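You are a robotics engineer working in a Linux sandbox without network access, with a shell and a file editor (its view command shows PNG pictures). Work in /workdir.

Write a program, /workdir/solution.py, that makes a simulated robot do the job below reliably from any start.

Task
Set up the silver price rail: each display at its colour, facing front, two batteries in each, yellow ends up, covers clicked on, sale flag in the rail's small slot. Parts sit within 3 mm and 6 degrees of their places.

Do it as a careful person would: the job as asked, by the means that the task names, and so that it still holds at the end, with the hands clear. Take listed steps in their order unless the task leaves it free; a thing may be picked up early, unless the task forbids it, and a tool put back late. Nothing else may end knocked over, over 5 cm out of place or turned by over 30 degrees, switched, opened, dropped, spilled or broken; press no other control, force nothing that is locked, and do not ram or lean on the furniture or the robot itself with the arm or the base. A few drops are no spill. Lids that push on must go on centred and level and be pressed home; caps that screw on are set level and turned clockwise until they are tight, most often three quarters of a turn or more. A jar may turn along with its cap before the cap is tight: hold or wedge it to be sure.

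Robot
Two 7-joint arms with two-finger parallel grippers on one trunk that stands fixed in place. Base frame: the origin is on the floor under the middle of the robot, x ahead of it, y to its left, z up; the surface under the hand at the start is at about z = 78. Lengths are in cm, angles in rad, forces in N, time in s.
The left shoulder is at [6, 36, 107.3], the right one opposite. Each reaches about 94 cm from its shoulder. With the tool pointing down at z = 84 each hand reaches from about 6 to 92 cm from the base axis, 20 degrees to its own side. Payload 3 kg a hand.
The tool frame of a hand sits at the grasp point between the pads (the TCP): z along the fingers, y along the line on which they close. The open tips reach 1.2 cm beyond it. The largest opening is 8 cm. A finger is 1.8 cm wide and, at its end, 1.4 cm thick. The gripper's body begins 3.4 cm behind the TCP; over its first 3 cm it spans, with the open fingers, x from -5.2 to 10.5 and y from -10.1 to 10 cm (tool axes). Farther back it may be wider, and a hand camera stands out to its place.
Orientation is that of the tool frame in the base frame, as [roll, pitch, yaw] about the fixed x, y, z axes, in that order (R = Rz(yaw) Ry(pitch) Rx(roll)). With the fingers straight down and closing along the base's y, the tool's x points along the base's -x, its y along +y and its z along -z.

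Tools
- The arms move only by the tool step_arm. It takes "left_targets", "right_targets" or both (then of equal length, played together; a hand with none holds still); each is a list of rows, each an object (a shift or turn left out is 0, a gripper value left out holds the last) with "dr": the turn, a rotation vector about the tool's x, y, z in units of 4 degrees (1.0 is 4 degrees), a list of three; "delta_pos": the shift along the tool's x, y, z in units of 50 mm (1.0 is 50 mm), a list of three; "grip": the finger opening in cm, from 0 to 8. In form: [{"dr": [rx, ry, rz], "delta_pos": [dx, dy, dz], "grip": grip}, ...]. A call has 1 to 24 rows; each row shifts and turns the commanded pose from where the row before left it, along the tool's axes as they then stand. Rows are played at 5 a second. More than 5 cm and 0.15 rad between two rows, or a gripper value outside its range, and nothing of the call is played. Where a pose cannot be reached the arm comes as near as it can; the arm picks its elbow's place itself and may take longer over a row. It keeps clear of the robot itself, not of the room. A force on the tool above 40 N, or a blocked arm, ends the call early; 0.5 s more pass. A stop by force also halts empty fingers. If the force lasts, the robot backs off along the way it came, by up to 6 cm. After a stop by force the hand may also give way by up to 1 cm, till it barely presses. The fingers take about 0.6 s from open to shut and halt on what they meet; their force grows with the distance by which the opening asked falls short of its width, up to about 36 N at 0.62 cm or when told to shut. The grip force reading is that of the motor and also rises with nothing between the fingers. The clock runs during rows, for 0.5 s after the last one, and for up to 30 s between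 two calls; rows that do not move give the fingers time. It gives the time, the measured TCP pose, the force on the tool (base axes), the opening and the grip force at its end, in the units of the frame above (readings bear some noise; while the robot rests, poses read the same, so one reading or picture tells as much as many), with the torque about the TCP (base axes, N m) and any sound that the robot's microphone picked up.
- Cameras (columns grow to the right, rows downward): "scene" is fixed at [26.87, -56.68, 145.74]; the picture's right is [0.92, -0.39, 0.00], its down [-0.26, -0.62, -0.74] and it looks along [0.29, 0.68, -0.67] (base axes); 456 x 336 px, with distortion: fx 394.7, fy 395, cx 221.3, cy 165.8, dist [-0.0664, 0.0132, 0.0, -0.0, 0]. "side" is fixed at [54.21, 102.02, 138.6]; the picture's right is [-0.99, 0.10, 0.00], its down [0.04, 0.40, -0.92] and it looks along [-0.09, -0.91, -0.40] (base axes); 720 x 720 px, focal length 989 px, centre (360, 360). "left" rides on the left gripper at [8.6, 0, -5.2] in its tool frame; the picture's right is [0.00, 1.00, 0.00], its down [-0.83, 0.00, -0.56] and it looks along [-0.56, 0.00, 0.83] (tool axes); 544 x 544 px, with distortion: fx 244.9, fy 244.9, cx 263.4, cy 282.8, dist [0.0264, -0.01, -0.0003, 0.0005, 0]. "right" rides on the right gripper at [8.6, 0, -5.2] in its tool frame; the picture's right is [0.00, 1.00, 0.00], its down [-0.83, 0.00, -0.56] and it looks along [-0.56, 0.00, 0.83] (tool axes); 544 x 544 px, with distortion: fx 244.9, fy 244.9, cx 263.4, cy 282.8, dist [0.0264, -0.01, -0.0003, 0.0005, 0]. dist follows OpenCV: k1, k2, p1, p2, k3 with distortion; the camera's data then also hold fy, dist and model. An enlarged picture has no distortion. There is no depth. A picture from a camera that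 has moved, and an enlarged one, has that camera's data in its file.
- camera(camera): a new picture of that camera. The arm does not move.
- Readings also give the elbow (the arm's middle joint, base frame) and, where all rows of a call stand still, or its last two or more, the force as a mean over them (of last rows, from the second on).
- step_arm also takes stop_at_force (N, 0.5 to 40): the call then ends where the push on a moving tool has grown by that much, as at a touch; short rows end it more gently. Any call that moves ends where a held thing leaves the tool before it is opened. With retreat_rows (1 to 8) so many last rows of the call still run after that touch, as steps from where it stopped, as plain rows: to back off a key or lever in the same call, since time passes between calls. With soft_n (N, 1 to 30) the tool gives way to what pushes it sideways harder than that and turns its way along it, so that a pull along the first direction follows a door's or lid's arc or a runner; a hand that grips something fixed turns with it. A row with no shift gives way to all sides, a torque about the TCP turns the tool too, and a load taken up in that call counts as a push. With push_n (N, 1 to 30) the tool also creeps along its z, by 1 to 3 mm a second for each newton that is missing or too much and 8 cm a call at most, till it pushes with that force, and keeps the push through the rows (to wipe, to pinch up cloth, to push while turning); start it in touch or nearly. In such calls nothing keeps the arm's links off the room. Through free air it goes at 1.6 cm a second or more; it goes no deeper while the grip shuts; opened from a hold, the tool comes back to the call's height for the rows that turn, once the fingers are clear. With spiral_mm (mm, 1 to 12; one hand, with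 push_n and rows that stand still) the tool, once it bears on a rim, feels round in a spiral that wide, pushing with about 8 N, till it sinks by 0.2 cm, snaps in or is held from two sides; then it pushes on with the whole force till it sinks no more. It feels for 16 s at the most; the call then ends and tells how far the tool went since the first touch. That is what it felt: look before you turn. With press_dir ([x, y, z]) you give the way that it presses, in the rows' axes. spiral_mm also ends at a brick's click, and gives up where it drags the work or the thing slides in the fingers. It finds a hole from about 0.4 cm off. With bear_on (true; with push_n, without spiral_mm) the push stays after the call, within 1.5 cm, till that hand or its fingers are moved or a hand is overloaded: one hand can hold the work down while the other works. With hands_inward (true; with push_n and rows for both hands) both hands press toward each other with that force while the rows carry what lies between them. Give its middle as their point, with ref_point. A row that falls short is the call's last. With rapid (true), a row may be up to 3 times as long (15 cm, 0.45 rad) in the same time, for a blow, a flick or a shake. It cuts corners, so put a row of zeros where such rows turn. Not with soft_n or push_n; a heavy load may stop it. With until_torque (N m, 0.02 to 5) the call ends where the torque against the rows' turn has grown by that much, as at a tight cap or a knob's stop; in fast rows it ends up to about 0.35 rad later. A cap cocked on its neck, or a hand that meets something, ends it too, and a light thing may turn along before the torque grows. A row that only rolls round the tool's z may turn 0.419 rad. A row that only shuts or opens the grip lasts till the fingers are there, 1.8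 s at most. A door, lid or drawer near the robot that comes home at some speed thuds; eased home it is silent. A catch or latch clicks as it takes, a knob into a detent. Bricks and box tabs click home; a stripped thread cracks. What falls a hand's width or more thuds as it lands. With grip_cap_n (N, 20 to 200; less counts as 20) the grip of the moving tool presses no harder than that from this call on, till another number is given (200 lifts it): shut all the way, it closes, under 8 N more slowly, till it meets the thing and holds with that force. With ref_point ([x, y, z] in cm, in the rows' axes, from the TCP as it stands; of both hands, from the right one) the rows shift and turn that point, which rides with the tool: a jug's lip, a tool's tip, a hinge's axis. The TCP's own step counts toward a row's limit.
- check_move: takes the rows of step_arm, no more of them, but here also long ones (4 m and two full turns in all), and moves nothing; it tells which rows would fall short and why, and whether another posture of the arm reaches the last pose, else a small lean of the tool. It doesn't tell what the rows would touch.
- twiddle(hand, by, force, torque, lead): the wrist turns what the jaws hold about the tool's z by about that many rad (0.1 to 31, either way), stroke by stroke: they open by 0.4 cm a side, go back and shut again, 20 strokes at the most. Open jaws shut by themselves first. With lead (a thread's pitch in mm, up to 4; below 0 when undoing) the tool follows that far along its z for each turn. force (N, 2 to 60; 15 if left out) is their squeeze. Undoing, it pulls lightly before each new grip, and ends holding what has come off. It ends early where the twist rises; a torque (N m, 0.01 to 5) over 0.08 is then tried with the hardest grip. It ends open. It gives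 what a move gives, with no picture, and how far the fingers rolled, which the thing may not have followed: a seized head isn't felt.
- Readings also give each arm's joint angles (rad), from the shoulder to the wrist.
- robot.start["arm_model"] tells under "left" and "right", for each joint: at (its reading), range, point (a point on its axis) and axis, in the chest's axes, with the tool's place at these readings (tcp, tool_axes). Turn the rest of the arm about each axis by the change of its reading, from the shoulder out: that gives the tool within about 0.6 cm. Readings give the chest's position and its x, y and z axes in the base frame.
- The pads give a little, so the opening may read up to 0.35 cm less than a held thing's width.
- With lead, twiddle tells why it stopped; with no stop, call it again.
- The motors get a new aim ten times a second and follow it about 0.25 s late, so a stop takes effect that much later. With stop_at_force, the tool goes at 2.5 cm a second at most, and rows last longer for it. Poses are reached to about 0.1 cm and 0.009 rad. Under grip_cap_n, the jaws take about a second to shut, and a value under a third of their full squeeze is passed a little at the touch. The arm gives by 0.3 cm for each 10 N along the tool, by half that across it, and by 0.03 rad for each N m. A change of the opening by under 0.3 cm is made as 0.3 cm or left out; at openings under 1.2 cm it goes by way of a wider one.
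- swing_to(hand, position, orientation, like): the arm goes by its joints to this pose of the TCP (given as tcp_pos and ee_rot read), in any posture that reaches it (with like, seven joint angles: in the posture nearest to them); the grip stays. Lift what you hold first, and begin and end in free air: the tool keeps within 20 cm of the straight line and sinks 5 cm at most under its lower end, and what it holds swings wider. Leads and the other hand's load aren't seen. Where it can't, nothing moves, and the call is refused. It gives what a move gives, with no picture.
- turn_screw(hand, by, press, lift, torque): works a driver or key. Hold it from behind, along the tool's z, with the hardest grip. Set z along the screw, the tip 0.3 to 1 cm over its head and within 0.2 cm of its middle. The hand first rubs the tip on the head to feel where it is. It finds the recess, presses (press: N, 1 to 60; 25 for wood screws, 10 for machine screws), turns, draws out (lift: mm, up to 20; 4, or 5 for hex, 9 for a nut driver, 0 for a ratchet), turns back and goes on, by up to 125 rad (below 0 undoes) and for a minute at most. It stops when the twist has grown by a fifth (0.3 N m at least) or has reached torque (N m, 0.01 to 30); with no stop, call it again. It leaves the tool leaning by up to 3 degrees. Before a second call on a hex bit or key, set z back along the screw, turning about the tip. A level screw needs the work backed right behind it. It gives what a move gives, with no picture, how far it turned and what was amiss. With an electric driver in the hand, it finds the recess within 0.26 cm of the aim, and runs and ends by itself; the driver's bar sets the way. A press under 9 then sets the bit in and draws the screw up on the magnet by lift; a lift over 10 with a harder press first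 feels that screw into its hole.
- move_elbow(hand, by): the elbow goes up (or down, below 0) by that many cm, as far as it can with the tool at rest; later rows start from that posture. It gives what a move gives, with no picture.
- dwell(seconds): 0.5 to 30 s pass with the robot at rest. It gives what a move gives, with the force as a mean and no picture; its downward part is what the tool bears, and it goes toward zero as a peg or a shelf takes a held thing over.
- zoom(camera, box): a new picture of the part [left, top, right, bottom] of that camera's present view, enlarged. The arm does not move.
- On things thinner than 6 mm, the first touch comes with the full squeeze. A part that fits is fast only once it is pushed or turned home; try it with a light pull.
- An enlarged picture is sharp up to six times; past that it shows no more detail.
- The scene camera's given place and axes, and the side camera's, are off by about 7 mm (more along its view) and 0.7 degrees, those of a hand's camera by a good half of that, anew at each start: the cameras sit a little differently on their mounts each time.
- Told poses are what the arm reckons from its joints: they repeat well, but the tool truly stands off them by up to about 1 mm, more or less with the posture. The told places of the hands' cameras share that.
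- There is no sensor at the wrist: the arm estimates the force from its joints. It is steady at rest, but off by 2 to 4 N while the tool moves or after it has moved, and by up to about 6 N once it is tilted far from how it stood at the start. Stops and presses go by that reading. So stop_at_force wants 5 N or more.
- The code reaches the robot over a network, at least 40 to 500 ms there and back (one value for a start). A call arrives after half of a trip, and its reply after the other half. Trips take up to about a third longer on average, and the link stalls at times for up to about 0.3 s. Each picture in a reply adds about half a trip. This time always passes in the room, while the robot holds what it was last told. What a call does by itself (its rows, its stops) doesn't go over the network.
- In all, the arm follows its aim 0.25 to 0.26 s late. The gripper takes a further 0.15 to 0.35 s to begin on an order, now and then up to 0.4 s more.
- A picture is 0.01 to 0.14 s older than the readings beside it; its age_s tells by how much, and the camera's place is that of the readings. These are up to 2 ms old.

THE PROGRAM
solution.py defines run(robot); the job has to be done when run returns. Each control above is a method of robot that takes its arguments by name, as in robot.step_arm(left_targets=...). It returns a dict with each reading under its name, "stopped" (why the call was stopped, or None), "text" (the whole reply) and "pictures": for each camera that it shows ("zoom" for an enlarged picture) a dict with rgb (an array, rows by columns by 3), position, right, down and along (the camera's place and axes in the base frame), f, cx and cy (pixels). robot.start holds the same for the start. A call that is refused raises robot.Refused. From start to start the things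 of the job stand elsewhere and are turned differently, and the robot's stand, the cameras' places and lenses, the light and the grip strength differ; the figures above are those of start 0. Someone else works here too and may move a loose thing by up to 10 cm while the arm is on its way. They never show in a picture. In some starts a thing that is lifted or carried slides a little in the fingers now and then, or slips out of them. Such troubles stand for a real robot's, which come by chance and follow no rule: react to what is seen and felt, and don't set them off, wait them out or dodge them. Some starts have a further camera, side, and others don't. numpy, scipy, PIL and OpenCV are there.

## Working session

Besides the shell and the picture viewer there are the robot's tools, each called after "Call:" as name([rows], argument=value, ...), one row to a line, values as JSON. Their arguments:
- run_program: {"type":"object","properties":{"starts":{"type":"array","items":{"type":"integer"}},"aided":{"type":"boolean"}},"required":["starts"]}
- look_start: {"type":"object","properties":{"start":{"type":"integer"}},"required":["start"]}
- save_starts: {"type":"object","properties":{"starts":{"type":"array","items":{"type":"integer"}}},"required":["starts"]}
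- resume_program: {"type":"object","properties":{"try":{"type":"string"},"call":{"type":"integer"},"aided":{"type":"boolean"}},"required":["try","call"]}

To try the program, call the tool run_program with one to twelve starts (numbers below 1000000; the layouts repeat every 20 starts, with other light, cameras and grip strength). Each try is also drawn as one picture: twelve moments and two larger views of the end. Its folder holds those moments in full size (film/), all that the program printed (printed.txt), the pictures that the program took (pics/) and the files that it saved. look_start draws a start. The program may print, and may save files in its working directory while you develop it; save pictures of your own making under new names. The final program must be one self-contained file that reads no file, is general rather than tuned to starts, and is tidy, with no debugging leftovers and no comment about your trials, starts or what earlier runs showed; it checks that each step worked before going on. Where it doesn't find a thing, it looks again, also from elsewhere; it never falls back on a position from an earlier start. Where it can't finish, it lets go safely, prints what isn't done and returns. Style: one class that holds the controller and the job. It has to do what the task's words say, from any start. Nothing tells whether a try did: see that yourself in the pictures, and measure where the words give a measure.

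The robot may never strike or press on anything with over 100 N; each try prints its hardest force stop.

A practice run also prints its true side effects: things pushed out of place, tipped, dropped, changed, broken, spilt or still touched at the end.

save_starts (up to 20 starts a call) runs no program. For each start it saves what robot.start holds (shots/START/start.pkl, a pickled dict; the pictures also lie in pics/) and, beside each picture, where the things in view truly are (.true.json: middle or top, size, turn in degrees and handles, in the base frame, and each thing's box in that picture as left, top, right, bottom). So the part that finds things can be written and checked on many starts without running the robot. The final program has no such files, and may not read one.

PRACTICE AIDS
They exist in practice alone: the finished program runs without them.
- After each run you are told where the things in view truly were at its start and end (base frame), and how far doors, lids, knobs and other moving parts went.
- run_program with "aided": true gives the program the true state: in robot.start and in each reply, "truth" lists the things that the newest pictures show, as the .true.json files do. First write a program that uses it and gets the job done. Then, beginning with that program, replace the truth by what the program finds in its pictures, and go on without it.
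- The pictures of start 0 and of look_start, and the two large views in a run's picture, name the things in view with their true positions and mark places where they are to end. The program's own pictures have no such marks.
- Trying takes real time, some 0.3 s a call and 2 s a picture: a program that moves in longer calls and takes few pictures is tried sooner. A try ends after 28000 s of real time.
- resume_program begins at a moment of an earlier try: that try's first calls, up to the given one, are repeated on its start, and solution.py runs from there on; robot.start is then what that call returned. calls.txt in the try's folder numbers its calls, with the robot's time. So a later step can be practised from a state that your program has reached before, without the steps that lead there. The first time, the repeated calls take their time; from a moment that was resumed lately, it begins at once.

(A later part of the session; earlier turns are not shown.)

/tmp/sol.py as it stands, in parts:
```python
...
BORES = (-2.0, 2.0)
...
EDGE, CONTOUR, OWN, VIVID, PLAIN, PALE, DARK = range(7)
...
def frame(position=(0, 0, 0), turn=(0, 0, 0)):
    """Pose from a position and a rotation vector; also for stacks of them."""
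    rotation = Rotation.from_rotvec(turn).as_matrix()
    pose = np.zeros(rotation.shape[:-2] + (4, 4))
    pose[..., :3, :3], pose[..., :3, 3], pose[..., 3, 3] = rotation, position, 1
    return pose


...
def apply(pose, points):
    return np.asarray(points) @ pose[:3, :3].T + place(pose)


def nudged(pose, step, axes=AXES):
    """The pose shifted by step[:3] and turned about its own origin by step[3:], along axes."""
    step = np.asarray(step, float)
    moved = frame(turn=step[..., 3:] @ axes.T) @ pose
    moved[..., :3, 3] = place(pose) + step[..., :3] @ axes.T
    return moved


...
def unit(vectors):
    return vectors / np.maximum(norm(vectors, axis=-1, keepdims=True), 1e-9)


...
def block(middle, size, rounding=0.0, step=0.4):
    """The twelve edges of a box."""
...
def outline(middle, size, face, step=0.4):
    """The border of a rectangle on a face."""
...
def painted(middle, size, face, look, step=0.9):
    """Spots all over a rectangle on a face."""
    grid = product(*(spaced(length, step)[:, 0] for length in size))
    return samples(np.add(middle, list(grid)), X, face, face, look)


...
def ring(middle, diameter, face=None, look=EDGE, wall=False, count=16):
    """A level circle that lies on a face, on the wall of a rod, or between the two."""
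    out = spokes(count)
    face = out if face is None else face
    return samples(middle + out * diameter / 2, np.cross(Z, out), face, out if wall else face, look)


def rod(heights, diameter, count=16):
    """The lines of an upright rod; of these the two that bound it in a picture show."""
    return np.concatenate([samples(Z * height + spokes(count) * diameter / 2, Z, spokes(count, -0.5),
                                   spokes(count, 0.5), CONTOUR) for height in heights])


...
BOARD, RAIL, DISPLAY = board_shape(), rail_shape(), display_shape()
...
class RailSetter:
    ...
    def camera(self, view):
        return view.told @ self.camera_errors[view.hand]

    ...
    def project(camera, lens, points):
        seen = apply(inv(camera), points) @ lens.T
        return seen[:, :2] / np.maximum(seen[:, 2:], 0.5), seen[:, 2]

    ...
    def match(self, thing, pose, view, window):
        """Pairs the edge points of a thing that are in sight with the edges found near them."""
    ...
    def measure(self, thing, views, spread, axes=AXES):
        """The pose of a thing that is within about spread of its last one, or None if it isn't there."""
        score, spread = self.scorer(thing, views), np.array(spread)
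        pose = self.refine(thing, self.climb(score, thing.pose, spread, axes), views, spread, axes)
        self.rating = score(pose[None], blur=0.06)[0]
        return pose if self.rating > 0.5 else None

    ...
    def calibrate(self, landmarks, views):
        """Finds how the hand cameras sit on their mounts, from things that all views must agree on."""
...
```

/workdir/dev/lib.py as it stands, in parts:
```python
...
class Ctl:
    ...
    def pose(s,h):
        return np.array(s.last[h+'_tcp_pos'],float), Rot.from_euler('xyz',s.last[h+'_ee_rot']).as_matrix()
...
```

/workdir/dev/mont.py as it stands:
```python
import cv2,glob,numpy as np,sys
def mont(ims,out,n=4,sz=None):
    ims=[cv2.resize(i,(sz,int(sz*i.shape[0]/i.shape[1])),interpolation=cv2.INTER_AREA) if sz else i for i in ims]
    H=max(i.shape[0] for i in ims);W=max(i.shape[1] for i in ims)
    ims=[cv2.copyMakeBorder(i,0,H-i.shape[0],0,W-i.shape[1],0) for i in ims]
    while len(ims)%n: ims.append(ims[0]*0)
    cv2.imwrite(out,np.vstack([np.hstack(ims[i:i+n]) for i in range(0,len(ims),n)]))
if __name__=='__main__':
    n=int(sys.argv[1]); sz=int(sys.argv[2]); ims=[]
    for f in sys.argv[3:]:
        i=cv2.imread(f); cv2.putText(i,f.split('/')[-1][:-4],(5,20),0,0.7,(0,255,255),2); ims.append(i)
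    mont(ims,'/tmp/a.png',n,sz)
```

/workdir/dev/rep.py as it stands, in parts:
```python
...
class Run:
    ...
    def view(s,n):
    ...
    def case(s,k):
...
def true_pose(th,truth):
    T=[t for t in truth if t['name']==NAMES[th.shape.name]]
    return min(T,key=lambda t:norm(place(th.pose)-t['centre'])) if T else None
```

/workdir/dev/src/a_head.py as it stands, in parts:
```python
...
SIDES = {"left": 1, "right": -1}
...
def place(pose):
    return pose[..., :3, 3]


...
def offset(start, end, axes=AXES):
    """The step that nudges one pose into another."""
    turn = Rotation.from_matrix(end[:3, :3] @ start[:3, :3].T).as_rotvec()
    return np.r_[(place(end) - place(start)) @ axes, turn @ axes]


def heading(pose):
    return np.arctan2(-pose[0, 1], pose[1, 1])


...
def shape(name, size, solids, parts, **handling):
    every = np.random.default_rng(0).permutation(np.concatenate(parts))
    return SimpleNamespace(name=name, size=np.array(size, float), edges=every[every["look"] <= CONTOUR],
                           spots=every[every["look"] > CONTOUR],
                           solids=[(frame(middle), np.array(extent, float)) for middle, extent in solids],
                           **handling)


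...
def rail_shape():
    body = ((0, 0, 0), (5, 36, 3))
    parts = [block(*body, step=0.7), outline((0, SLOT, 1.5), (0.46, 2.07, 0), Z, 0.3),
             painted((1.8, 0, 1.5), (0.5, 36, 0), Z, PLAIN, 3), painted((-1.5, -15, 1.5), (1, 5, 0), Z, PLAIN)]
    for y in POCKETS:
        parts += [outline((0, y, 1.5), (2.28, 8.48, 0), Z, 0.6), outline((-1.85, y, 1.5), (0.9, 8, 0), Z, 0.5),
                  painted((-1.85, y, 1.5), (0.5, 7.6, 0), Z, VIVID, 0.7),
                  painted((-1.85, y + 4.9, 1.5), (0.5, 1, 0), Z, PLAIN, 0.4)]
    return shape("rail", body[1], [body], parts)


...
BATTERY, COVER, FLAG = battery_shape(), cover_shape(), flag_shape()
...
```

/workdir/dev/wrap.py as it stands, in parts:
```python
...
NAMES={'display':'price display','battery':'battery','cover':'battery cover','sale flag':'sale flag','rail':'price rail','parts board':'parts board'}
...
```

View /tmp/a.png

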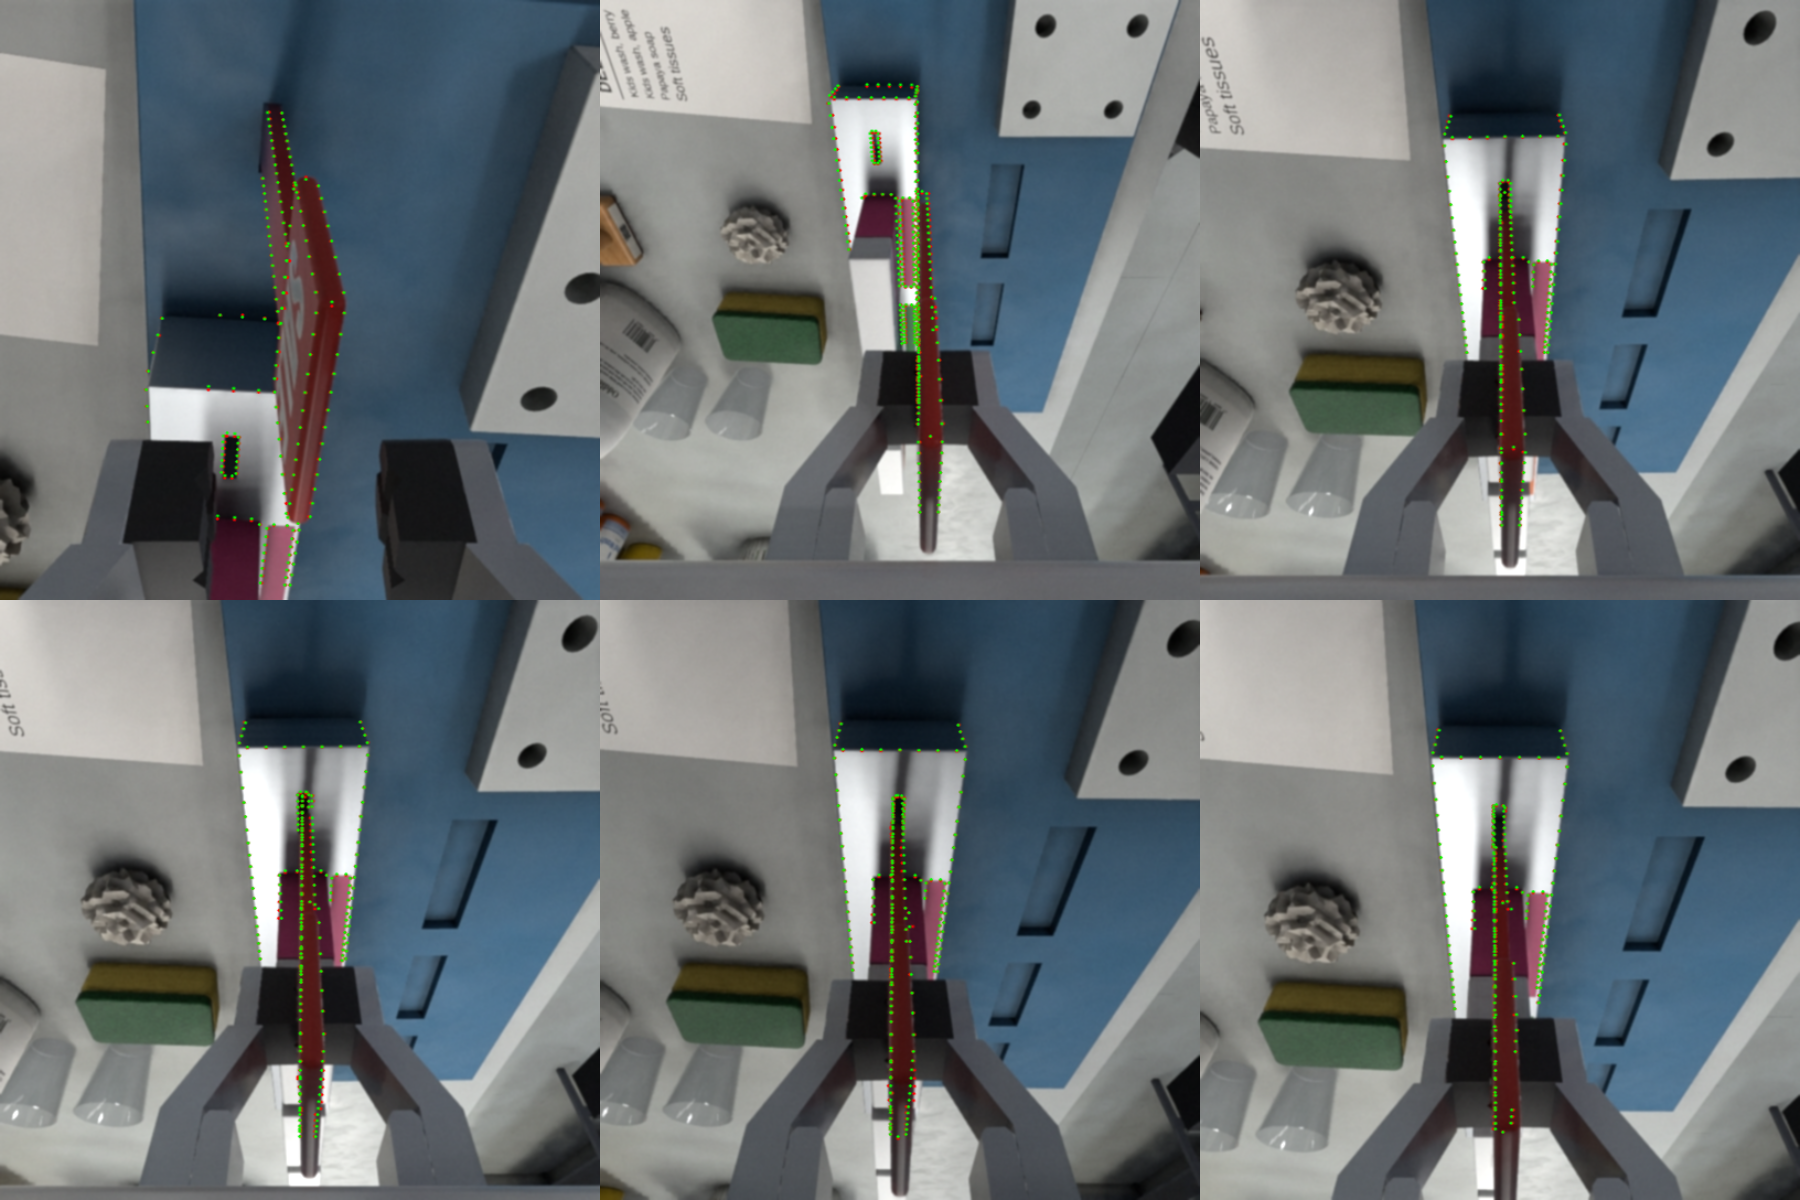

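```bash
cd /workdir; grep -E "FIT|  M" runs/018_start0/log.txt | awk '/FIT sale/{exit} {print}' | sed -e 's/moved \[[^]]*\]//' | cut -c1-130 | awk '/FIT display/{p=1} p' | head -135
```

```text
FIT display [53.47 15.48 81.94] call 24
   M36 display  [26] r 0.87  err [ 0.05  0.02 -0.07 -0.04  0.42  0.  ] 
   M37 display  [28] r 0.85  err [ 0.06  0.04 -0.06 -0.05  0.21  0.  ] 
   M38 display HELD [34] r 0.75  err [ 0.01  0.07 -0.06 -0.22  0.44  0.  ] [ 0.02 -0.01  1.28]
   M39 rail  [34] r 0.73  err [-0.03  0.08 -0.16  0.17  0.45  0.  ] 
   M40 display HELD [38] r 0.73  err [ 0.05  0.11 -0.06  0.28  0.27  0.  ] [ 0.01 -0.01  1.29]
   M41 rail  [34, 38] r 0.68  err [-0.03  0.1  -0.17  0.14  0.89  0.  ] 
   M42 display HELD [40] r 0.73  err [ 0.05  0.06 -0.08  0.27  0.28  0.  ] [ 0.01 -0.01  1.28]
   M43 rail  [34, 40] r 0.68  err [-0.04  0.08 -0.17  0.08  1.31  0.  ] 
   M44 display HELD [42] r 0.72  err [ 0.02  0.07 -0.05  0.26  0.14  0.  ] [ 0.03 -0.01  1.27]
   M45 display  [45] r 0.81  err [-0.01  0.12 -0.11  0.36  0.18  0.  ] 
FIT END True 1
FIT display [53.47  4.06 81.98] call 45
   M46 display  [49] r 0.92  err [ 0.04 -0.04 -0.08 -0.01  0.33  0.  ] 
   M47 display  [51] r 0.92  err [ 0.01 -0.01 -0.07  0.02  0.44  0.  ] 
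   M48 display HELD [57] r 0.87  err [-0.01  0.   -0.04  0.01  0.45  0.  ] [-0.02 -0.02  1.27]
   M49 rail  [57] r 0.63  err [-0.04 -0.05 -0.19 -0.31  1.39  0.  ] 
   M50 display HELD [61] r 0.86  err [-0.   -0.02 -0.07 -0.07  0.18  0.  ] [-0.02 -0.02  1.27]
   M51 rail  [57, 61] r 0.63  err [-0.06 -0.04 -0.15 -0.32  1.36  0.  ] 
   M52 display HELD [63] r 0.85  err [-0.02 -0.05 -0.09 -0.59  0.51  0.  ] [-0.02 -0.02  1.27]
   M53 rail  [57, 63] r 0.62  err [-0.06 -0.04 -0.15 -0.37  1.24  0.  ] 
   M54 display HELD [65] r 0.85  err [ 0.05 -0.04 -0.07 -0.36  0.76  0.  ] [ 0.02 -0.02  1.28]
   M55 display  [68] r 0.92  err [ 0.03 -0.05 -0.09 -0.42  0.36  0.  ] 
FIT END True 1
FIT display [53.46 -7.31 81.96] call 68
   M56 display  [70] r 0.87  err [ 0.04 -0.02 -0.07 -0.04  0.26  0.  ] 
   M57 display  [72] r 0.88  err [ 0.01 -0.06 -0.12 -0.08  0.31  0.  ] 
   M58 display HELD [78] r 0.89  err [ 0.04 -0.03 -0.11 -0.28  0.97  1.  ] [-0.    0.    2.66]
   M59 rail  [78] r 0.69  err [-0.01 -0.03 -0.13 -0.09  1.47  0.  ] 
   M60 display HELD [82] r 0.86  err [-0.03 -0.1  -0.05  0.22  0.33  0.  ] [-0.01  0.01  2.66]
   M61 rail  [78, 82] r 0.67  err [-0.03 -0.05 -0.14 -0.03  2.12  0.  ] 
   M62 display HELD [84] r 0.86  err [ 0.03 -0.02 -0.02 -0.21  0.13  0.  ] [0.02 0.   2.64]
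   M63 rail  [78, 84] r 0.65  err [-0.03 -0.05 -0.15  0.02  2.41  0.  ] 
   M64 display HELD [86] r 0.83  err [-0.02 -0.07 -0.07 -0.05  0.25  0.  ] [-0.02 -0.    2.66]
   M65 display  [89] r 0.86  err [ 0.05 -0.04 -0.13 -0.2   0.23  0.  ] 
FIT END True 1
FIT battery [ 53.   -25.02  81.97] call 89
   M66 battery  [93] r 0.91  err [ 0.05 -0.04  0.    0.    2.    0.  ] 
   M67 battery  [95] r 0.89  err [ 0.17 -0.02 -0.07  0.    2.54  0.  ] 
   M68 battery HELD [101] r 0.78  err [ 0.08 -0.   -0.03  0.    0.7   0.  ] [0.12 0.   1.23]
   M69 display  [101] r 0.77  err [-0.03  0.01 -0.06  0.33  0.46  0.  ] 
   M70 battery HELD [105] r 0.76  err [ 0.11 -0.04 -0.09  0.    0.65  1.  ] [0.06 0.   1.27]
   M71 display  [101, 105] r 0.79  err [-0.03  0.01 -0.08  0.31  0.31  0.  ] 
   M72 battery HELD [107] r 0.78  err [ 0.12 -0.02 -0.09  0.    0.6   0.  ] [0.05 0.01 1.28]
   M73 display  [101, 107] r 0.78  err [-0.02  0.02 -0.09  0.34  0.44  0.  ] 
   M74 battery HELD [109] r 0.77  err [ 0.39 -0.05 -0.21  0.    2.02  0.  ] [-0.24  0.01  1.39]
   M75 battery  [112] r 0.64  err [-0.04 -0.05  0.02  0.    0.22  0.  ] 
FIT END True 1
FIT battery [ 47.98 -25.02  81.92] call 112
   M76 battery  [114] r 0.91  err [ 0.08 -0.04 -0.05  0.    1.94  0.  ] 
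   M77 battery  [116] r 0.90  err [ 0.19 -0.01 -0.06  0.    2.99  0.  ] 
   M78 battery HELD [122] r 0.80  err [ 0.13  0.05 -0.09  0.    0.6   0.  ] [0.07 0.01 1.28]
   M79 display  [122] r 0.81  err [-0.08 -0.01 -0.14 -0.12  1.38  0.  ] 
   M80 battery HELD [126] r 0.80  err [ 0.07  0.01 -0.04  0.    0.22  1.  ] [0.1  0.02 1.27]
   M81 display  [122, 126] r 0.80  err [-0.08 -0.02 -0.14  0.02  1.37  0.  ] 
   M82 battery HELD [128] r 0.79  err [ 0.06 -0.04 -0.08  0.    0.37  1.  ] [0.11 0.02 1.27]
   M83 display  [122, 128] r 0.81  err [-0.06 -0.02 -0.11 -0.    0.68  0.  ] 
   M84 battery HELD [130] r 0.79  err [ 0.36 -0.02 -0.2   0.    2.15  1.  ] [-0.14  0.02  1.35]
   M85 battery  [133] r 0.69  err [-0.07 -0.01  0.04  0.    0.16  0.  ] 
FIT END True 1
FIT battery [ 52.99 -20.51  81.92] call 133
   M86 battery  [135] r 0.90  err [ 0.05 -0.03 -0.03  0.    1.89  0.  ] 
   M87 battery  [137] r 0.88  err [ 0.24 -0.02 -0.09  0.    2.27  0.  ] 
   M88 battery HELD [143] r 0.81  err [ 0.05 -0.01 -0.01  0.    0.3   0.  ] [0.18 0.02 1.22]
   M89 display  [143] r 0.76  err [-0.    0.02 -0.05 -0.09  0.26  0.  ] 
   M90 battery HELD [147] r 0.81  err [ 0.19  0.01 -0.09  0.    0.77  0.  ] [0.1  0.02 1.27]
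   M91 display  [143, 147] r 0.80  err [ 0.    0.01 -0.05 -0.07  0.31  0.  ] 
   M92 battery HELD [149] r 0.79  err [ 0.15 -0.06 -0.05  0.    0.21  1.  ] [0.14 0.02 1.26]
   M93 display  [143, 149] r 0.80  err [ 0.    0.01 -0.06 -0.08  0.25  0.  ] 
   M94 battery HELD [151] r 0.79  err [ 0.17 -0.   -0.04  0.    0.5   1.  ] [0.16 0.01 1.25]
   M95 display  [143, 151] r 0.79  err [-0.   -0.   -0.05 -0.07  0.23  0.  ] 
   M96 battery HELD [153] r 0.81  err [ 0.36 -0.   -0.14  0.    2.15  1.  ] [-0.12  0.02  1.35]
   M97 battery  [156] r 0.75  err [-0.08 -0.01  0.1   0.    0.57  0.  ] 
FIT END True 1
FIT battery [ 47.98 -20.51  81.91] call 156
   M98 battery  [158] r 0.91  err [ 0.08 -0.07 -0.05  0.    1.9   0.  ] 
   M99 battery  [160] r 0.89  err [ 0.17 -0.   -0.1   0.    2.03  0.  ] 
   M100 battery HELD [166] r 0.81  err [ 0.21 -0.01 -0.08  0.    0.65  0.  ] [0.07 0.01 1.26]
   M101 display  [166] r 0.83  err [ 0.03  0.03 -0.12 -0.02  0.63  0.  ] 
   M102 battery HELD [170] r 0.79  err [ 0.13 -0.   -0.07  0.    0.61  0.  ] [0.07 0.02 1.27]
   M103 display  [166, 170] r 0.81  err [ 0.01  0.01 -0.13  0.08  1.05  0.  ] 
   M104 battery HELD [172] r 0.79  err [ 0.18 -0.03 -0.06  0.    0.21  1.  ] [0.07 0.02 1.27]
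   M105 display  [166, 172] r 0.83  err [ 0.04  0.02 -0.12 -0.03  0.53  0.  ] 
   M106 battery HELD [174] r 0.79  err [ 0.37 -0.06 -0.15  0.    1.9   1.  ] [-0.18  0.02  1.36]
   M107 battery  [177] r 0.77  err [-0.13 -0.05  0.09  0.    0.43  0.  ] 
FIT END True 1
FIT battery [ 52.97 -16.    82.01] call 177
   M108 battery  [179] r 0.89  err [ 0.02 -0.03  0.04  0.    1.76  0.  ] 
   M109 battery  [181] r 0.89  err [ 0.16 -0.02 -0.07  0.    2.19  0.  ] 
   M110 battery HELD [187] r 0.80  err [ 0.16  0.02 -0.08  0.    0.56  0.  ] [-0.06  0.03  1.31]
   M111 display  [187] r 0.81  err [ 0.02 -0.04 -0.09 -0.34  0.46  0.  ] 
   M112 battery HELD [191] r 0.78  err [ 0.15 -0.02 -0.04  0.    0.62  1.  ] [-0.01  0.02  1.28]
   M113 display  [187, 191] r 0.83  err [ 0.01 -0.04 -0.09 -0.33  0.43  0.  ] 
   M114 battery HELD [193] r 0.79  err [ 0.09 -0.03 -0.07  0.    0.19  0.  ] [0.02 0.02 1.26]
   M115 display  [187, 193] r 0.82  err [ 0.01 -0.04 -0.08 -0.35  0.37  0.  ] 
   M116 battery HELD [195] r 0.78  err [ 0.4  -0.02 -0.22  0.    1.5   0.  ] [-0.28  0.02  1.39]
   M117 battery  [198] r 0.76  err [-0.08 -0.05  0.04  0.    0.48  0.  ] 
FIT END True 1
FIT battery [ 47.99 -16.01  81.9 ] call 198
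   M118 battery  [202] r 0.91  err [ 0.12 -0.05 -0.04  0.    1.87  0.  ] 
   M119 battery  [204] r 0.91  err [ 0.24 -0.04 -0.06  0.    2.95  0.  ] 
   M120 battery HELD [210] r 0.84  err [ 0.11 -0.02 -0.05  0.    0.8   0.  ] [ 0.13 -0.02  1.26]
   M121 display  [210] r 0.81  err [ 0.05 -0.04 -0.09 -0.42  0.35  0.  ] 
   M122 battery HELD [214] r 0.82  err [0.1  0.01 0.03 0.   0.83 1.  ] [ 0.18 -0.02  1.22]
   M123 display  [210, 214] r 0.82  err [ 0.06 -0.04 -0.09 -0.42  0.34  0.  ] 
   M124 battery HELD [216] r 0.84  err [-0.02  0.    0.04  0.    0.49  2.  ] [ 0.22 -0.02  1.2 ]
   M125 display  [210, 216] r 0.81  err [ 0.04 -0.03 -0.08 -0.38  0.32  0.  ] 
   M126 battery HELD [218] r 0.83  err [ 0.03 -0.04 -0.01  0.    0.37  1.  ] [ 0.17 -0.02  1.23]
   M127 display  [210, 218] r 0.82  err [ 0.06 -0.04 -0.09 -0.32  0.35  0.  ] 
   M128 battery HELD [220] r 0.82  err [0.08 0.02 0.05 0.   1.05 1.  ] [ 0.11 -0.02  1.24]
   M129 battery  [223] r 0.76  err [0.   0.04 0.06 0.   0.45 0.  ] 
FIT END True 1
FIT cover [ 46.08 -10.49  80.34] call 223
   M130 cover  [225] r 0.90  err [ 0.03  0.01 -0.1   0.27  0.6   0.  ] 
   M131 cover  [227] r 0.74  err [ 0.01 -0.02 -0.06  0.27  0.52  0.  ] 
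   M132 cover HELD [233] r 0.55  err [-0.02  0.01 -0.07  0.28  0.21  0.  ] [-0.03 -0.02  0.47]
   M133 display  [233] r 0.73  err [-0.01 -0.02 -0.09  0.1   0.58  0.  ] 
   M134 cover HELD [237] r 0.55  err [ 0.01  0.03 -0.02 -0.13  0.25  0.  ] [-0.02 -0.03  0.46]
   M135 display  [233, 237] r 0.74  err [ 0.01 -0.05 -0.11  0.    0.55  0.  ] 
   M136 cover HELD [239] r 0.54  err [-0.03 -0.02 -0.02  0.37  0.32  0.  ] [-0.02 -0.03  0.46]
   M137 display  [233, 239] r 0.72  err [ 0.01 -0.05 -0.11  0.02  0.57  0.  ] 
   M138 cover HELD [241] r 0.56  err [ 0.    0.01 -0.02  0.53  0.53  0.  ] [-0.02 -0.02  0.46]
   M139 cover  [248] r 0.71  err [-0.02  0.02 -0.02  0.34  0.7   0.  ] 
FIT END True 1
FIT cover [47.49  4.11 80.36] call 248
   M140 cover  [250] r 0.90  err [ 0.03 -0.   -0.1  -0.04  0.65  0.  ] 
   M141 cover  [252] r 0.79  err [-0.01 -0.04 -0.07 -0.03  0.24  0.  ] 
   M142 cover HELD [258] r 0.68  err [ 0.01  0.03 -0.03 -0.17  0.43  1.  ] [ 0.03 -0.03  0.45]
   M143 display  [258] r 0.67  err [ 0.02  0.03 -0.09  0.06  0.52  0.  ] 
   M144 cover HELD [262] r 0.64  err [-0.05 -0.04 -0.06 -0.17  0.02  0.  ] [ 0.03 -0.03  0.44]
   M145 display  [258, 262] r 0.65  err [ 0.02  0.03 -0.1   0.1   0.63  0.  ] 
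   M146 cover HELD [264] r 0.63  err [-0.02 -0.02 -0.1  -0.18  0.25  0.  ] [ 0.04 -0.03  0.45]
   M147 display  [258, 264] r 0.63  err [ 0.04 -0.   -0.13 -0.04  0.68  0.  ] 
   M148 cover HELD [266] r 0.60  err [-0.   -0.02 -0.04 -0.15  0.77  0.  ] [ 0.07 -0.03  0.46]
   M149 cover  [274] r 0.76  err [ 0.03  0.03 -0.   -0.06  0.78  0.  ] 
```

```bash
cd /workdir/dev; cat > t3.py <<'EOF'
# residuals of rail edges at the true pose, by edge, as the equivalent shift within the level plane (or vertical for side edges)
from rep import *
from collections import defaultdict
R=Run('018_start0'); acc=defaultdict(lambda: defaultdict(list)); done=set()
for k,r in enumerate(R.M):
    if r['thing'][1]!='rail' or k<30 or k>177: continue
    c,th,vs,r=R.case(k); v=vs[-1]; th.pose=frame((62.5,1,80.9)); m=c.match(th,th.pose,v,0.1)
    px,_=c.project(m.camera,m.lens,apply(th.pose,m.points)); n=unit(m.normal); miss=((m.pixels-px)*n).sum(1)
    E=RAIL.edges
    for p,nn,d,q in zip(m.points,n,miss,px):
        e=E[np.argmin(norm(E['point']-p,axis=1))]; ax=int(np.argmax(abs(e['along']))); dirn=X if ax!=0 else Y
        j=((c.project(m.camera,m.lens,apply(th.pose,[p+0.01*dirn]))[0][0]-q)@nn)/0.01
        key=('xyz'[ax],)+tuple(round(float(p[i]),2) for i in range(3) if i!=ax)
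        if abs(j)>5: acc[key][k].append(d/j)
for key in sorted(acc):
    print(key,' '.join('%d:%+.2f'%(k,np.median(x)) for k,x in acc[key].items() if len(x)>=2))
EOF
python3 t3.py | cut -c1-220; cd ..; python3 dev/mont.py 2 700 runs/018_start0/pics/0{41,47,71}_zoom.png runs/018_start0/pics/0{43,45}_zoom.png 2>/dev/null; ls runs/018_start0/pics | grep png | sed -n 14,36p | tr '\n' ' '
```

```text
('x', -18.0, -1.5) 163:+0.03 165:+0.04 167:+0.02 169:+0.03 172:+0.03 174:-0.00 176:+0.02
('x', -18.0, 1.5) 163:+0.03 165:+0.04 167:+0.01 169:+0.02 172:+0.03 174:-0.00 176:+0.01
('x', -16.03, 1.5) 163:+0.01 165:+0.03 167:+0.00 169:+0.01 172:+0.00 174:-0.03
('x', -13.97, 1.5) 39:-0.01 41:+0.02 43:+0.01 163:-0.02
('x', -11.74, 1.5) 39:-0.06 41:+0.02 43:+0.02 163:-0.04 165:-0.02 167:-0.02 169:-0.02 172:-0.02 174:-0.04 176:-0.03
('x', -11.5, 1.5) 39:+0.01 41:+0.03 43:+0.01 163:+0.00 165:+0.02 167:-0.03 169:-0.02 172:-0.01 174:-0.04 176:-0.02
('x', -3.5, 1.5) 163:-0.04
('x', -3.26, 1.5) 39:-0.07
('x', -1.74, 1.5) 39:+0.00
('x', -1.5, 1.5) 163:-0.01
('x', 6.5, 1.5) 59:-0.00 61:-0.01 63:-0.04
('x', 6.74, 1.5) 59:-0.02
('x', 8.26, 1.5) 
('x', 8.5, 1.5) 59:-0.01 61:-0.03
('x', 16.5, 1.5) 49:+0.01 51:-0.00 53:+0.02
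('x', 16.74, 1.5) 49:-0.02 51:-0.01 53:+0.00
('x', 18.0, -1.5) 49:+0.00 51:-0.03 53:-0.02
('x', 18.0, 1.5) 49:-0.03 51:-0.02 53:-0.01
('y', -2.5, -1.5) 39:+0.10 49:-0.01 59:-0.03 163:-0.03
('y', -2.5, 1.5) 39:+0.03 41:+0.10 43:+0.07 49:+0.00 51:+0.07 53:+0.09 59:+0.05 61:+0.05 63:+0.06 163:-0.04 165:+0.05 167:+0.05 169:+0.03 172:+0.02 174:+0.06 176:+0.05
('y', -2.3, 1.5) 39:+0.01 41:+0.05 43:+0.02 49:+0.06 51:+0.03 53:+0.05 59:+0.03 61:+0.02 63:+0.03 163:-0.00 165:+0.03 167:+0.01 169:-0.00 172:-0.01 174:+0.02 176:+0.02
('y', -1.4, 1.5) 39:-0.01 41:+0.04 43:+0.02 49:+0.06 51:+0.03 53:+0.05 59:+0.03 61:+0.03 63:+0.03 163:-0.06 165:-0.01 167:-0.02 169:-0.03 172:-0.04 174:+0.00 176:-0.01
('y', -1.14, 1.5) 39:-0.00 49:+0.06 59:+0.02 63:+0.02 163:-0.05
('y', -0.23, 1.5) 39:+0.01 41:+0.04 43:+0.02 163:-0.05 165:+0.01 167:-0.00 169:-0.01 172:-0.01 174:+0.02
('y', 0.23, 1.5) 39:-0.02 41:+0.04 43:+0.01 163:-0.10 165:-0.02 167:-0.03 169:-0.04 174:-0.02 176:-0.02
('y', 1.14, 1.5) 39:-0.03 49:+0.05 59:+0.01 165:+0.05 167:+0.06 169:+0.04 172:+0.03 174:+0.04 176:+0.03
('y', 2.5, 1.5) 39:-0.09 41:-0.04 43:-0.02 49:-0.04 51:-0.06 53:-0.04 59:-0.04 61:-0.05 63:-0.05 163:-0.14 165:-0.07 167:-0.08 169:-0.09 172:-0.10 174:-0.07 176:-0.06
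('z', -2.5, -18.0) 163:-0.06 165:+0.05 167:+0.02 169:+0.01 172:+0.00 174:+0.02 176:+0.03
('z', -2.5, 18.0) 49:+0.04 51:+0.10 53:+0.10
('z', 2.5, -18.0) 163:-0.14 165:-0.07 167:-0.07 169:-0.08 172:-0.09 174:-0.05 176:-0.05
('z', 2.5, 18.0) 49:-0.00 51:-0.03 53:+0.01
029_right.png 033_zoom.png 035_zoom.png 043_zoom.png 047_zoom.png 050_zoom.png 052_zoom.png 056_zoom.png 061_zoom.png 064_zoom.png 071_zoom.png 076_zoom.png 078_zoom.png 081_zoom.png 084_zoom.png 086_zoom.png 089_zoom.png 096_zoom.png 100_zoom.png 103_zoom.png 105_zoom.png 108_zoom.png 113_zoom.png 
```

```bash
cd /workdir/dev; python3 - <<'EOF'
import re
p='src/a_head.py'; s=open(p).read()
s=s.replace("body = ((0, 0, 0), (5, 36, 3))","body = ((0, 0, 0), (4.88, 36, 3))")
open(p,'w').write(s)
EOF
cat > t4.py <<'EOF'
# re-run calibration and all measurements of a run with the present source; errors by kind
from rep import *
from collections import defaultdict
def e6(th,pose,truth):
    T=[t for t in truth if t['name']==NAMES[th.shape.name]]
    if not T: return np.full(5,np.nan)
    t=min(T,key=lambda t:norm(place(pose)-t['centre']))
    return np.r_[place(pose)-t['centre'],(np.degrees(heading(pose))-t['yaw'])%180-90 if th.shape is not BATTERY else 0,np.degrees(np.arccos(min(1,pose[2,2])))-t['tilt']]
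if __name__=='__main__':
  for name in sys.argv[1].split(','):
    R=Run(name); only=sys.argv[2].split(',') if len(sys.argv)>2 else None; last=int(sys.argv[3]) if len(sys.argv)>3 else 10**6
    k0=next(k for k,r in enumerate(R.M) if len(r['things'])==2 and r['spread'][0]==0.7)
    c,th,vs,r=R.case(k0); c.camera_errors={h:np.eye(4) for h in SIDES}
    ns=[r['views'][0] for r in R.M[k0:k0+10]]; views=[R.view(n) for n in ns]
    for v in views: v.load=None
    print(c.calibrate(c.things,views),[offset(np.eye(4),c.camera_errors[h])*np.repeat((1,100),3) for h in SIDES],[e6(t,t.pose,R.V[ns[0]]['truth']) for t in c.things])
    errors=c.camera_errors; acc=defaultdict(list)
    for k,r in enumerate(R.M[:last]):
        if k<k0+20 or r['pose'] is None or (only and r['thing'][1] not in only): continue
        c,th,vs,r=R.case(k); c.camera_errors=errors
        p=c.measure(th,vs,r['spread'],r['axes'])
        if p is None: print('FAIL',k,th.shape.name,c.rating); continue
        e=e6(th,p,vs[-1].truth); sight=unit(place(p)-place(c.camera(vs[-1])))
        acc[th.shape.name,'held' if r['held'] else 'free',len(vs)].append(np.r_[e,e[:3]@sight,c.rating,k])
    for key,x in sorted(acc.items()):
        x=np.array(x); print(key,len(x),'mean',np.nanmean(x[:,:6],0),'sd',np.nanstd(x[:,:6],0),'rating %.2f..%.2f'%(x[:,6].min(),x[:,6].max()))
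EOF
time python3 t4.py 018_start0 rail,display,battery,cover 160
```

```text
True [array([-0.21,  0.29, -0.01,  0.19,  0.14, -0.22]), array([-0.17, -0.11, -0.23, -0.12, -0.44,  0.37])] [array([-0.  , -0.01, -0.12, -0.05,  0.  ]), array([ 0.09, -0.02, -0.16, -0.04,  0.  ])]
('battery', 'free', 1) 18 mean [ 0.05  0.01 -0.05  0.    1.62  0.07] sd [0.1  0.03 0.05 0.   0.96 0.1 ] rating 0.65..0.91
('battery', 'free', 4) 6 mean [-0.01  0.04  0.06  0.    0.42 -0.06] sd [0.01 0.02 0.04 0.   0.23 0.04] rating 0.58..0.68
('battery', 'held', 1) 26 mean [ 0.22  0.01 -0.17  0.    0.44  0.28] sd [0.13 0.03 0.07 0.   0.99 0.14] rating 0.75..0.84
('cover', 'free', 1) 9 mean [-0.   -0.02 -0.11  0.14  0.63  0.1 ] sd [0.03 0.02 0.03 0.16 0.17 0.04] rating 0.71..0.91
('cover', 'free', 4) 3 mean [ 0.01  0.01 -0.07  0.06  0.27  0.06] sd [0.   0.02 0.02 0.15 0.11 0.03] rating 0.84..0.89
('cover', 'held', 1) 12 mean [-0.02 -0.01 -0.1   0.14  0.28  0.07] sd [0.02 0.02 0.03 0.3  0.33 0.03] rating 0.54..0.71
('display', 'free', 1) 18 mean [ 0.01 -0.   -0.15 -0.06  0.45  0.15] sd [0.03 0.06 0.03 0.21 0.28 0.03] rating 0.67..0.92
('display', 'free', 2) 20 mean [ 0.02  0.   -0.15 -0.11  0.53  0.14] sd [0.04 0.04 0.02 0.22 0.27 0.02] rating 0.65..0.83
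('display', 'free', 4) 3 mean [-0.02 -0.02 -0.05 -0.09  0.57  0.03] sd [0.   0.02 0.01 0.06 0.15 0.03] rating 0.63..0.78
('display', 'held', 1) 12 mean [-0.01 -0.01 -0.13 -0.03  0.31  0.14] sd [0.03 0.08 0.02 0.24 0.2  0.03] rating 0.73..0.89
('rail', 'free', 1) 3 mean [-0.01 -0.   -0.12  0.1   1.12  0.1 ] sd [0.03 0.03 0.02 0.07 0.58 0.01] rating 0.63..0.73
('rail', 'free', 2) 6 mean [-0.03  0.   -0.11  0.    1.16  0.1 ] sd [0.01 0.05 0.04 0.04 0.75 0.04] rating 0.62..0.69
real	0m40.416s
user	0m56.561s
sys	0m1.921s
```

```bash
cd /workdir/dev; cat > t5.py <<'EOF'
from rep import *
from mont import mont
R=Run('018_start0'); ims=[]
for k in (66,67,68,72,74,75):
    c,th,vs,r=R.case(k); t=true_pose(th,vs[-1].truth); print(t); th.pose=frame(np.array(t['centre'])-Z*0.1)
    v=vs[-1]; im=np.clip(v.image*190,0,255).astype(np.uint8)[...,::-1]
    E=BATTERY.edges; m=c.match(th,th.pose,v,0.05); px,_=c.project(c.camera(v),v.lens,apply(th.pose,m.points))
    lo,hi=px.min(0)-25,px.max(0)+25; mid=(lo+hi)/2; span=max(hi-lo); k=600/span
    A=np.array([[k,0,300-k*mid[0]],[0,k,300-k*mid[1]]]); im=cv2.warpAffine(im,A,(600,600),flags=cv2.INTER_CUBIC)
    for a in px: cv2.circle(im,tuple((A@np.r_[a,1]*16).astype(int).tolist()),20,(0,255,0),-1,cv2.LINE_AA,4)
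    ims.append(im)
mont(ims,'/tmp/a.png',3)
EOF
python3 t5.py
```

```text
{'name': 'battery', 'centre': [53.0, -25.0, 81.9], 'size': [1.0, 1.0, 4.4], 'yaw': -90.0, 'tilt': 0, 'foot_top_z': [79.7, 84.1]}
{'name': 'battery', 'centre': [53.0, -25.0, 81.9], 'size': [1.0, 1.0, 4.4], 'yaw': -90.0, 'tilt': 0, 'foot_top_z': [79.7, 84.1]}
{'name': 'battery', 'centre': [62.4, -11.5, 92.6], 'size': [1.0, 1.0, 4.4], 'yaw': -90.0, 'tilt': 0, 'foot_top_z': [90.4, 94.8]}
{'name': 'battery', 'centre': [62.4, -8.5, 90.4], 'size': [1.0, 1.0, 4.4], 'yaw': -90.0, 'tilt': 0, 'foot_top_z': [88.2, 92.6]}
{'name': 'battery', 'centre': [62.4, -8.5, 87.9], 'size': [1.0, 1.0, 4.4], 'yaw': -90.0, 'tilt': 0, 'foot_top_z': [85.6, 90.1]}
{'name': 'battery', 'centre': [62.5, -8.5, 86.6], 'size': [1.0, 1.0, 4.4], 'yaw': -90.0, 'tilt': 0, 'foot_top_z': [84.4, 88.8]}
```

View /tmp/a.png

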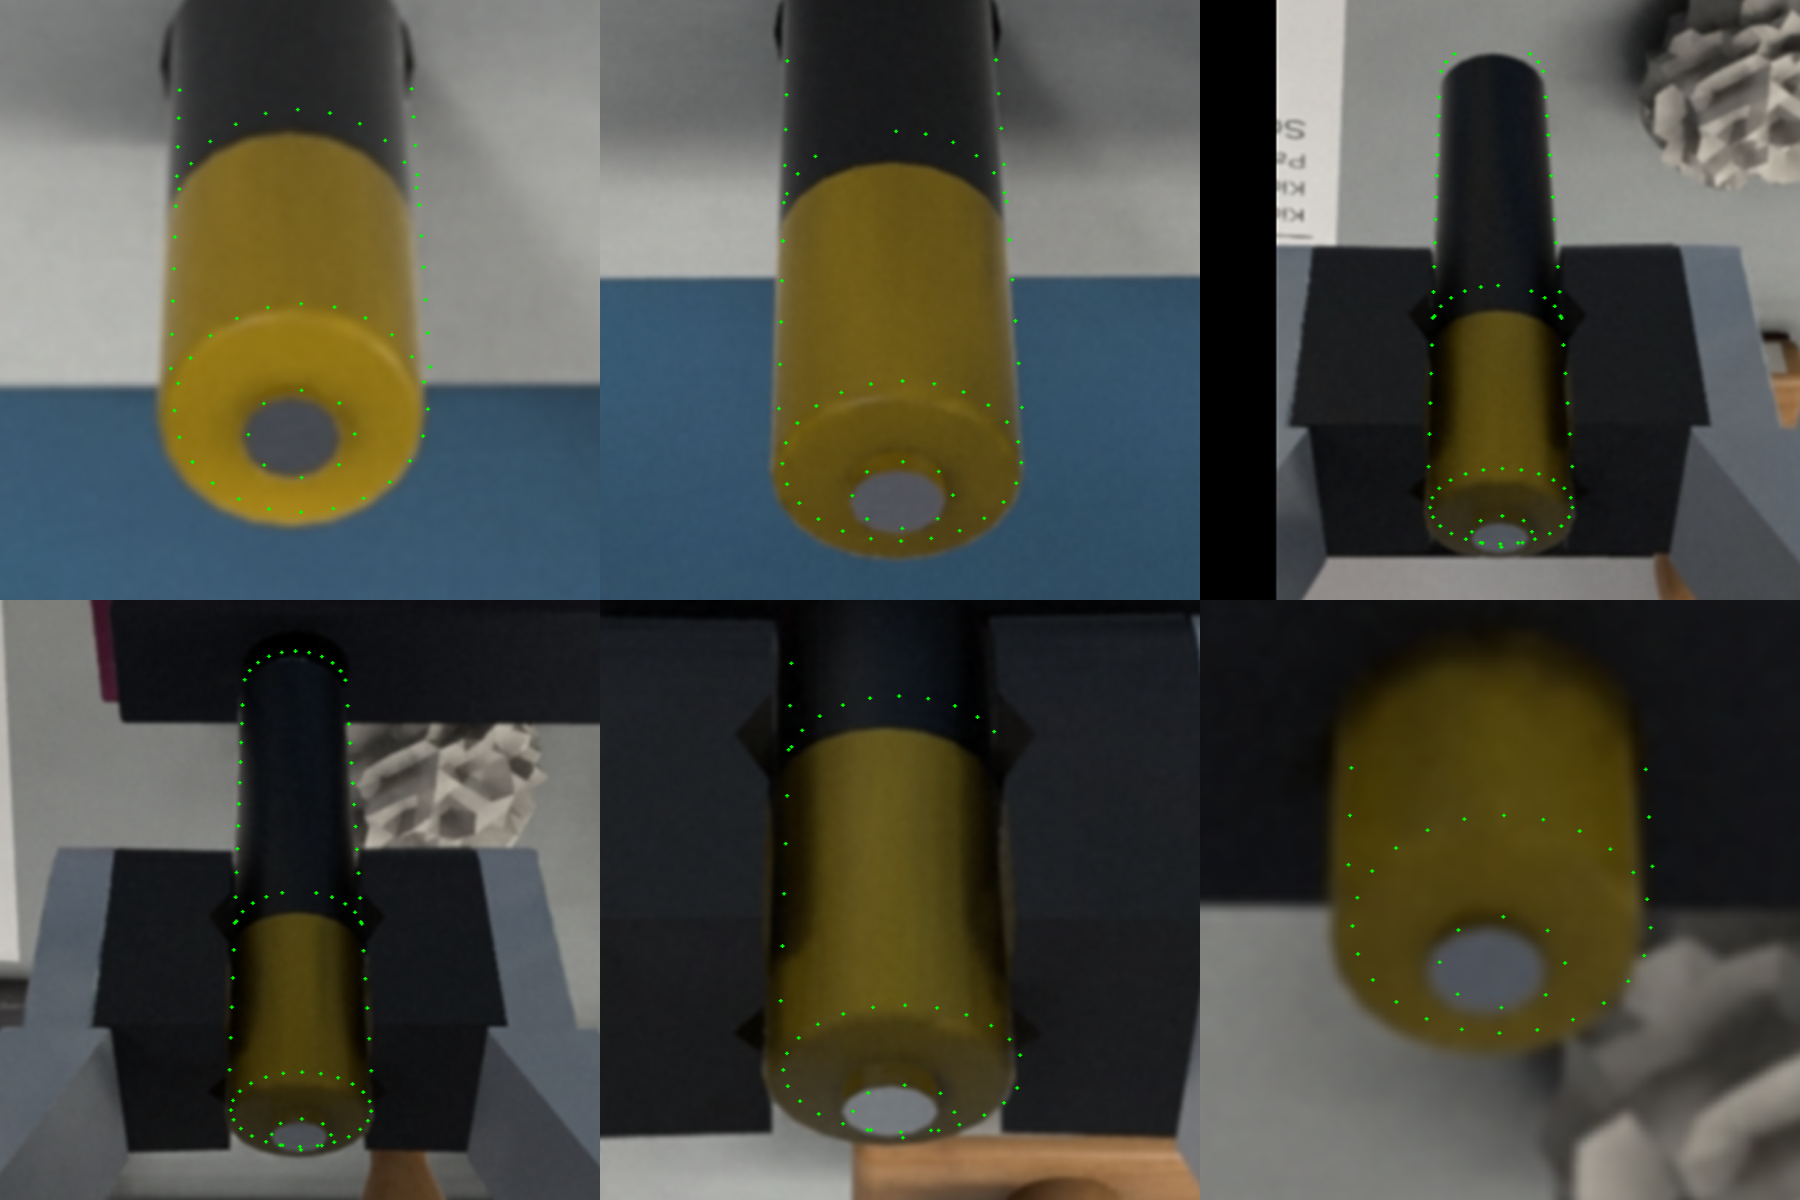

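```bash
cd /workdir/dev; cat > t6.py <<'EOF'
from rep import *
def bat(p):
    width,top,topd,band,bot,botd,btn,btnd=p
    parts = [rod(np.arange(-2, 2, 0.25), width), ring(Z * top, topd, Z, wall=True, count=24),
             ring(Z * band, width, count=24), ring(Z * bot, botd, -Z, wall=True, count=24),
             ring(Z * btn, btnd, Z, count=8), ring(Z * top, 0.72, Z, OWN, count=8)]
    return shape("battery", (width, width, 4.44), [((0, 0, -0.07), (0.8, 0.8, 4.3))], parts)
def fitshape(R,ks,make,p0,sig,tiltsig=0.01):
    p=np.array(p0,float); cases=[]
    for k in ks:
        c,th,vs,r=R.case(k); t=true_pose(th,vs[-1].truth)
        base=frame(np.array(t['centre'])-Z*0.08,Z*heading(r['pose'])); cases.append([c,th,vs[-1],base,np.zeros(6),t['tilt']])
    for it,win in enumerate((0.12,0.08,0.05,0.04)):
        sh=make(p); D=[(make(p+1e-2*e).edges['point'].astype(float)-sh.edges['point'])/1e-2 for e in np.eye(len(p))]; data=[]
        for c,th,v,base,st,_ in cases:
            th.shape=sh; m=c.match(th,nudged(base,st),v,win); idx=np.argmin(norm(m.points[:,None]-sh.edges['point'],axis=2),1); data.append((m,np.array(D)[:,idx]))
        def f(x):
            dp=x[:len(p)]; out=[(p+dp-p0)/sig]
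            for (c,th,v,base,_,tl),(m,d),st in zip(cases,data,x[len(p):].reshape(-1,6)):
                px,_=c.project(m.camera,m.lens,apply(nudged(base,st),m.points+np.tensordot(dp,d,1))); e=((px-m.pixels)*m.normal).sum(1)
                ts=tiltsig+np.radians(tl)
                out+=[np.sign(e)*np.sqrt(np.log1p(e**2)),2*st/(0.05,0.05,0.05,ts,ts,0.02)]
            return np.concatenate(out)
        s=least_squares(f,np.r_[np.zeros(len(p)),np.concatenate([c[4] for c in cases])],x_scale='jac',max_nfev=15)
        p=p+s.x[:len(p)]
        for c,st in zip(cases,s.x[len(p):].reshape(-1,6)): c[4]=st
        print(np.round(p,3).tolist(),'cost %.0f'%s.cost,np.mean([c[4] for c in cases],0))
    return p
if __name__=='__main__':
    R=Run('018_start0')
    fitshape(R,[66,67,68,70,72,74,75,87,88,92,96,109,110,114,116,119,120,122,128,129],bat,[1.05,2.08,1.01,0.72,-2.18,1.02,2.22,0.40],0.1)
EOF
time python3 t6.py
```

```text
[1.04, 2.121, 1.034, 0.784, -2.119, 0.999, 2.245, 0.377] cost 291 [ 0.   -0.02  0.    0.    0.   -0.  ]
[1.039, 2.126, 1.037, 0.785, -2.117, 1.002, 2.247, 0.382] cost 175 [ 0.   -0.02  0.    0.    0.   -0.  ]
[1.038, 2.126, 1.037, 0.785, -2.11, 1.008, 2.247, 0.381] cost 148 [ 0.   -0.02  0.    0.    0.   -0.  ]
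[1.038, 2.127, 1.036, 0.785, -2.103, 1.014, 2.248, 0.381] cost 136 [ 0.   -0.02  0.    0.    0.   -0.  ]
real	0m9.447s
user	0m14.487s
sys	0m0.244s
```

```bash
cd /workdir/dev; cat > t7.py <<'EOF'
from t6 import *
import sol
def sp(length,step): 
    count=max(1,round(round(length,1)/step)) if False else None
R=Run('018_start0')
# freeze sample counts
orig=sol.spaced; memo={}; calls=[0]
def frozen(make):
    def g(p):
        calls[0]=0
        def spaced(length,step):
            key=(make.__name__,calls[0]); calls[0]+=1
            n=memo.setdefault(key,max(1,round(length/step))); return ((np.arange(n)+.5)/n-.5)[:,None]*length
        sol.spaced=spaced
        try: return make(p)
        finally: sol.spaced=orig
    return g
def disp(p):
    w,l,bt,bb,nw,nl,nt,sl,sh,sz,bd=p
    body, neck = ((0, 0, (bt+bb)/2), (w, l, bt-bb)), ((0, 0, (bt+nt)/2), (nw, nl, nt-bt))
    parts = [block(*body, rounding=0.1), block(*neck), outline((-w/2, 0, sz), (0, sl, sh), -X),painted((0, 0, 3.4), (1.2, 7.4, 0), Z, DARK, 0.7)]
    parts += [ring((0, bore, nt), bd, Z, count=20) for bore in BORES]
    return shape("display", (2.2, 8.4, 6.8), [body, neck], parts)
def cov(p):
    w,l,h=p; body=((0,0,0),np.array(p))
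    return shape("cover", body[1], [body], [block(*body, rounding=0.15, step=0.3), painted(Z, (2.2, 8.4, 0), Z, PALE, 0.7)])
ks=lambda n:[k for k,r in enumerate(R.M[:160]) if k>35 and r['thing'][1]==n]
fitshape(R,ks('display')[::2],frozen(disp),[2.2,8.4,2.8,-3.4,1.68,7.86,3.4,7.26,3.85,0.38,1.12],0.1)
fitshape(R,ks('cover'),frozen(cov),[2.2,8.4,2.0],0.1)
EOF
time python3 t7.py
```

```text
[2.197, 8.407, 2.824, -3.269, 1.606, 7.758, 3.422, 7.232, 3.819, 0.391, 1.106] cost 589 [ 0.01 -0.    0.    0.   -0.   -0.  ]
[2.196, 8.405, 2.826, -3.291, 1.603, 7.753, 3.424, 7.231, 3.82, 0.389, 1.111] cost 401 [ 0.01 -0.    0.    0.   -0.   -0.  ]
[2.194, 8.407, 2.828, -3.285, 1.604, 7.753, 3.423, 7.232, 3.82, 0.388, 1.111] cost 354 [ 0.01 -0.    0.    0.   -0.   -0.  ]
[2.194, 8.407, 2.828, -3.285, 1.604, 7.753, 3.423, 7.233, 3.82, 0.388, 1.111] cost 331 [ 0.01 -0.    0.    0.   -0.   -0.  ]
[2.196, 8.377, 2.07] cost 199 [-0. -0.  0.  0. -0. -0.]
[2.196, 8.366, 2.084] cost 160 [-0. -0.  0.  0. -0. -0.]
[2.196, 8.36, 2.088] cost 129 [-0. -0.  0.  0. -0. -0.]
[2.196, 8.356, 2.091] cost 122 [-0. -0.  0.  0. -0. -0.]
real	0m33.632s
user	0m47.270s
sys	0m0.495s
```

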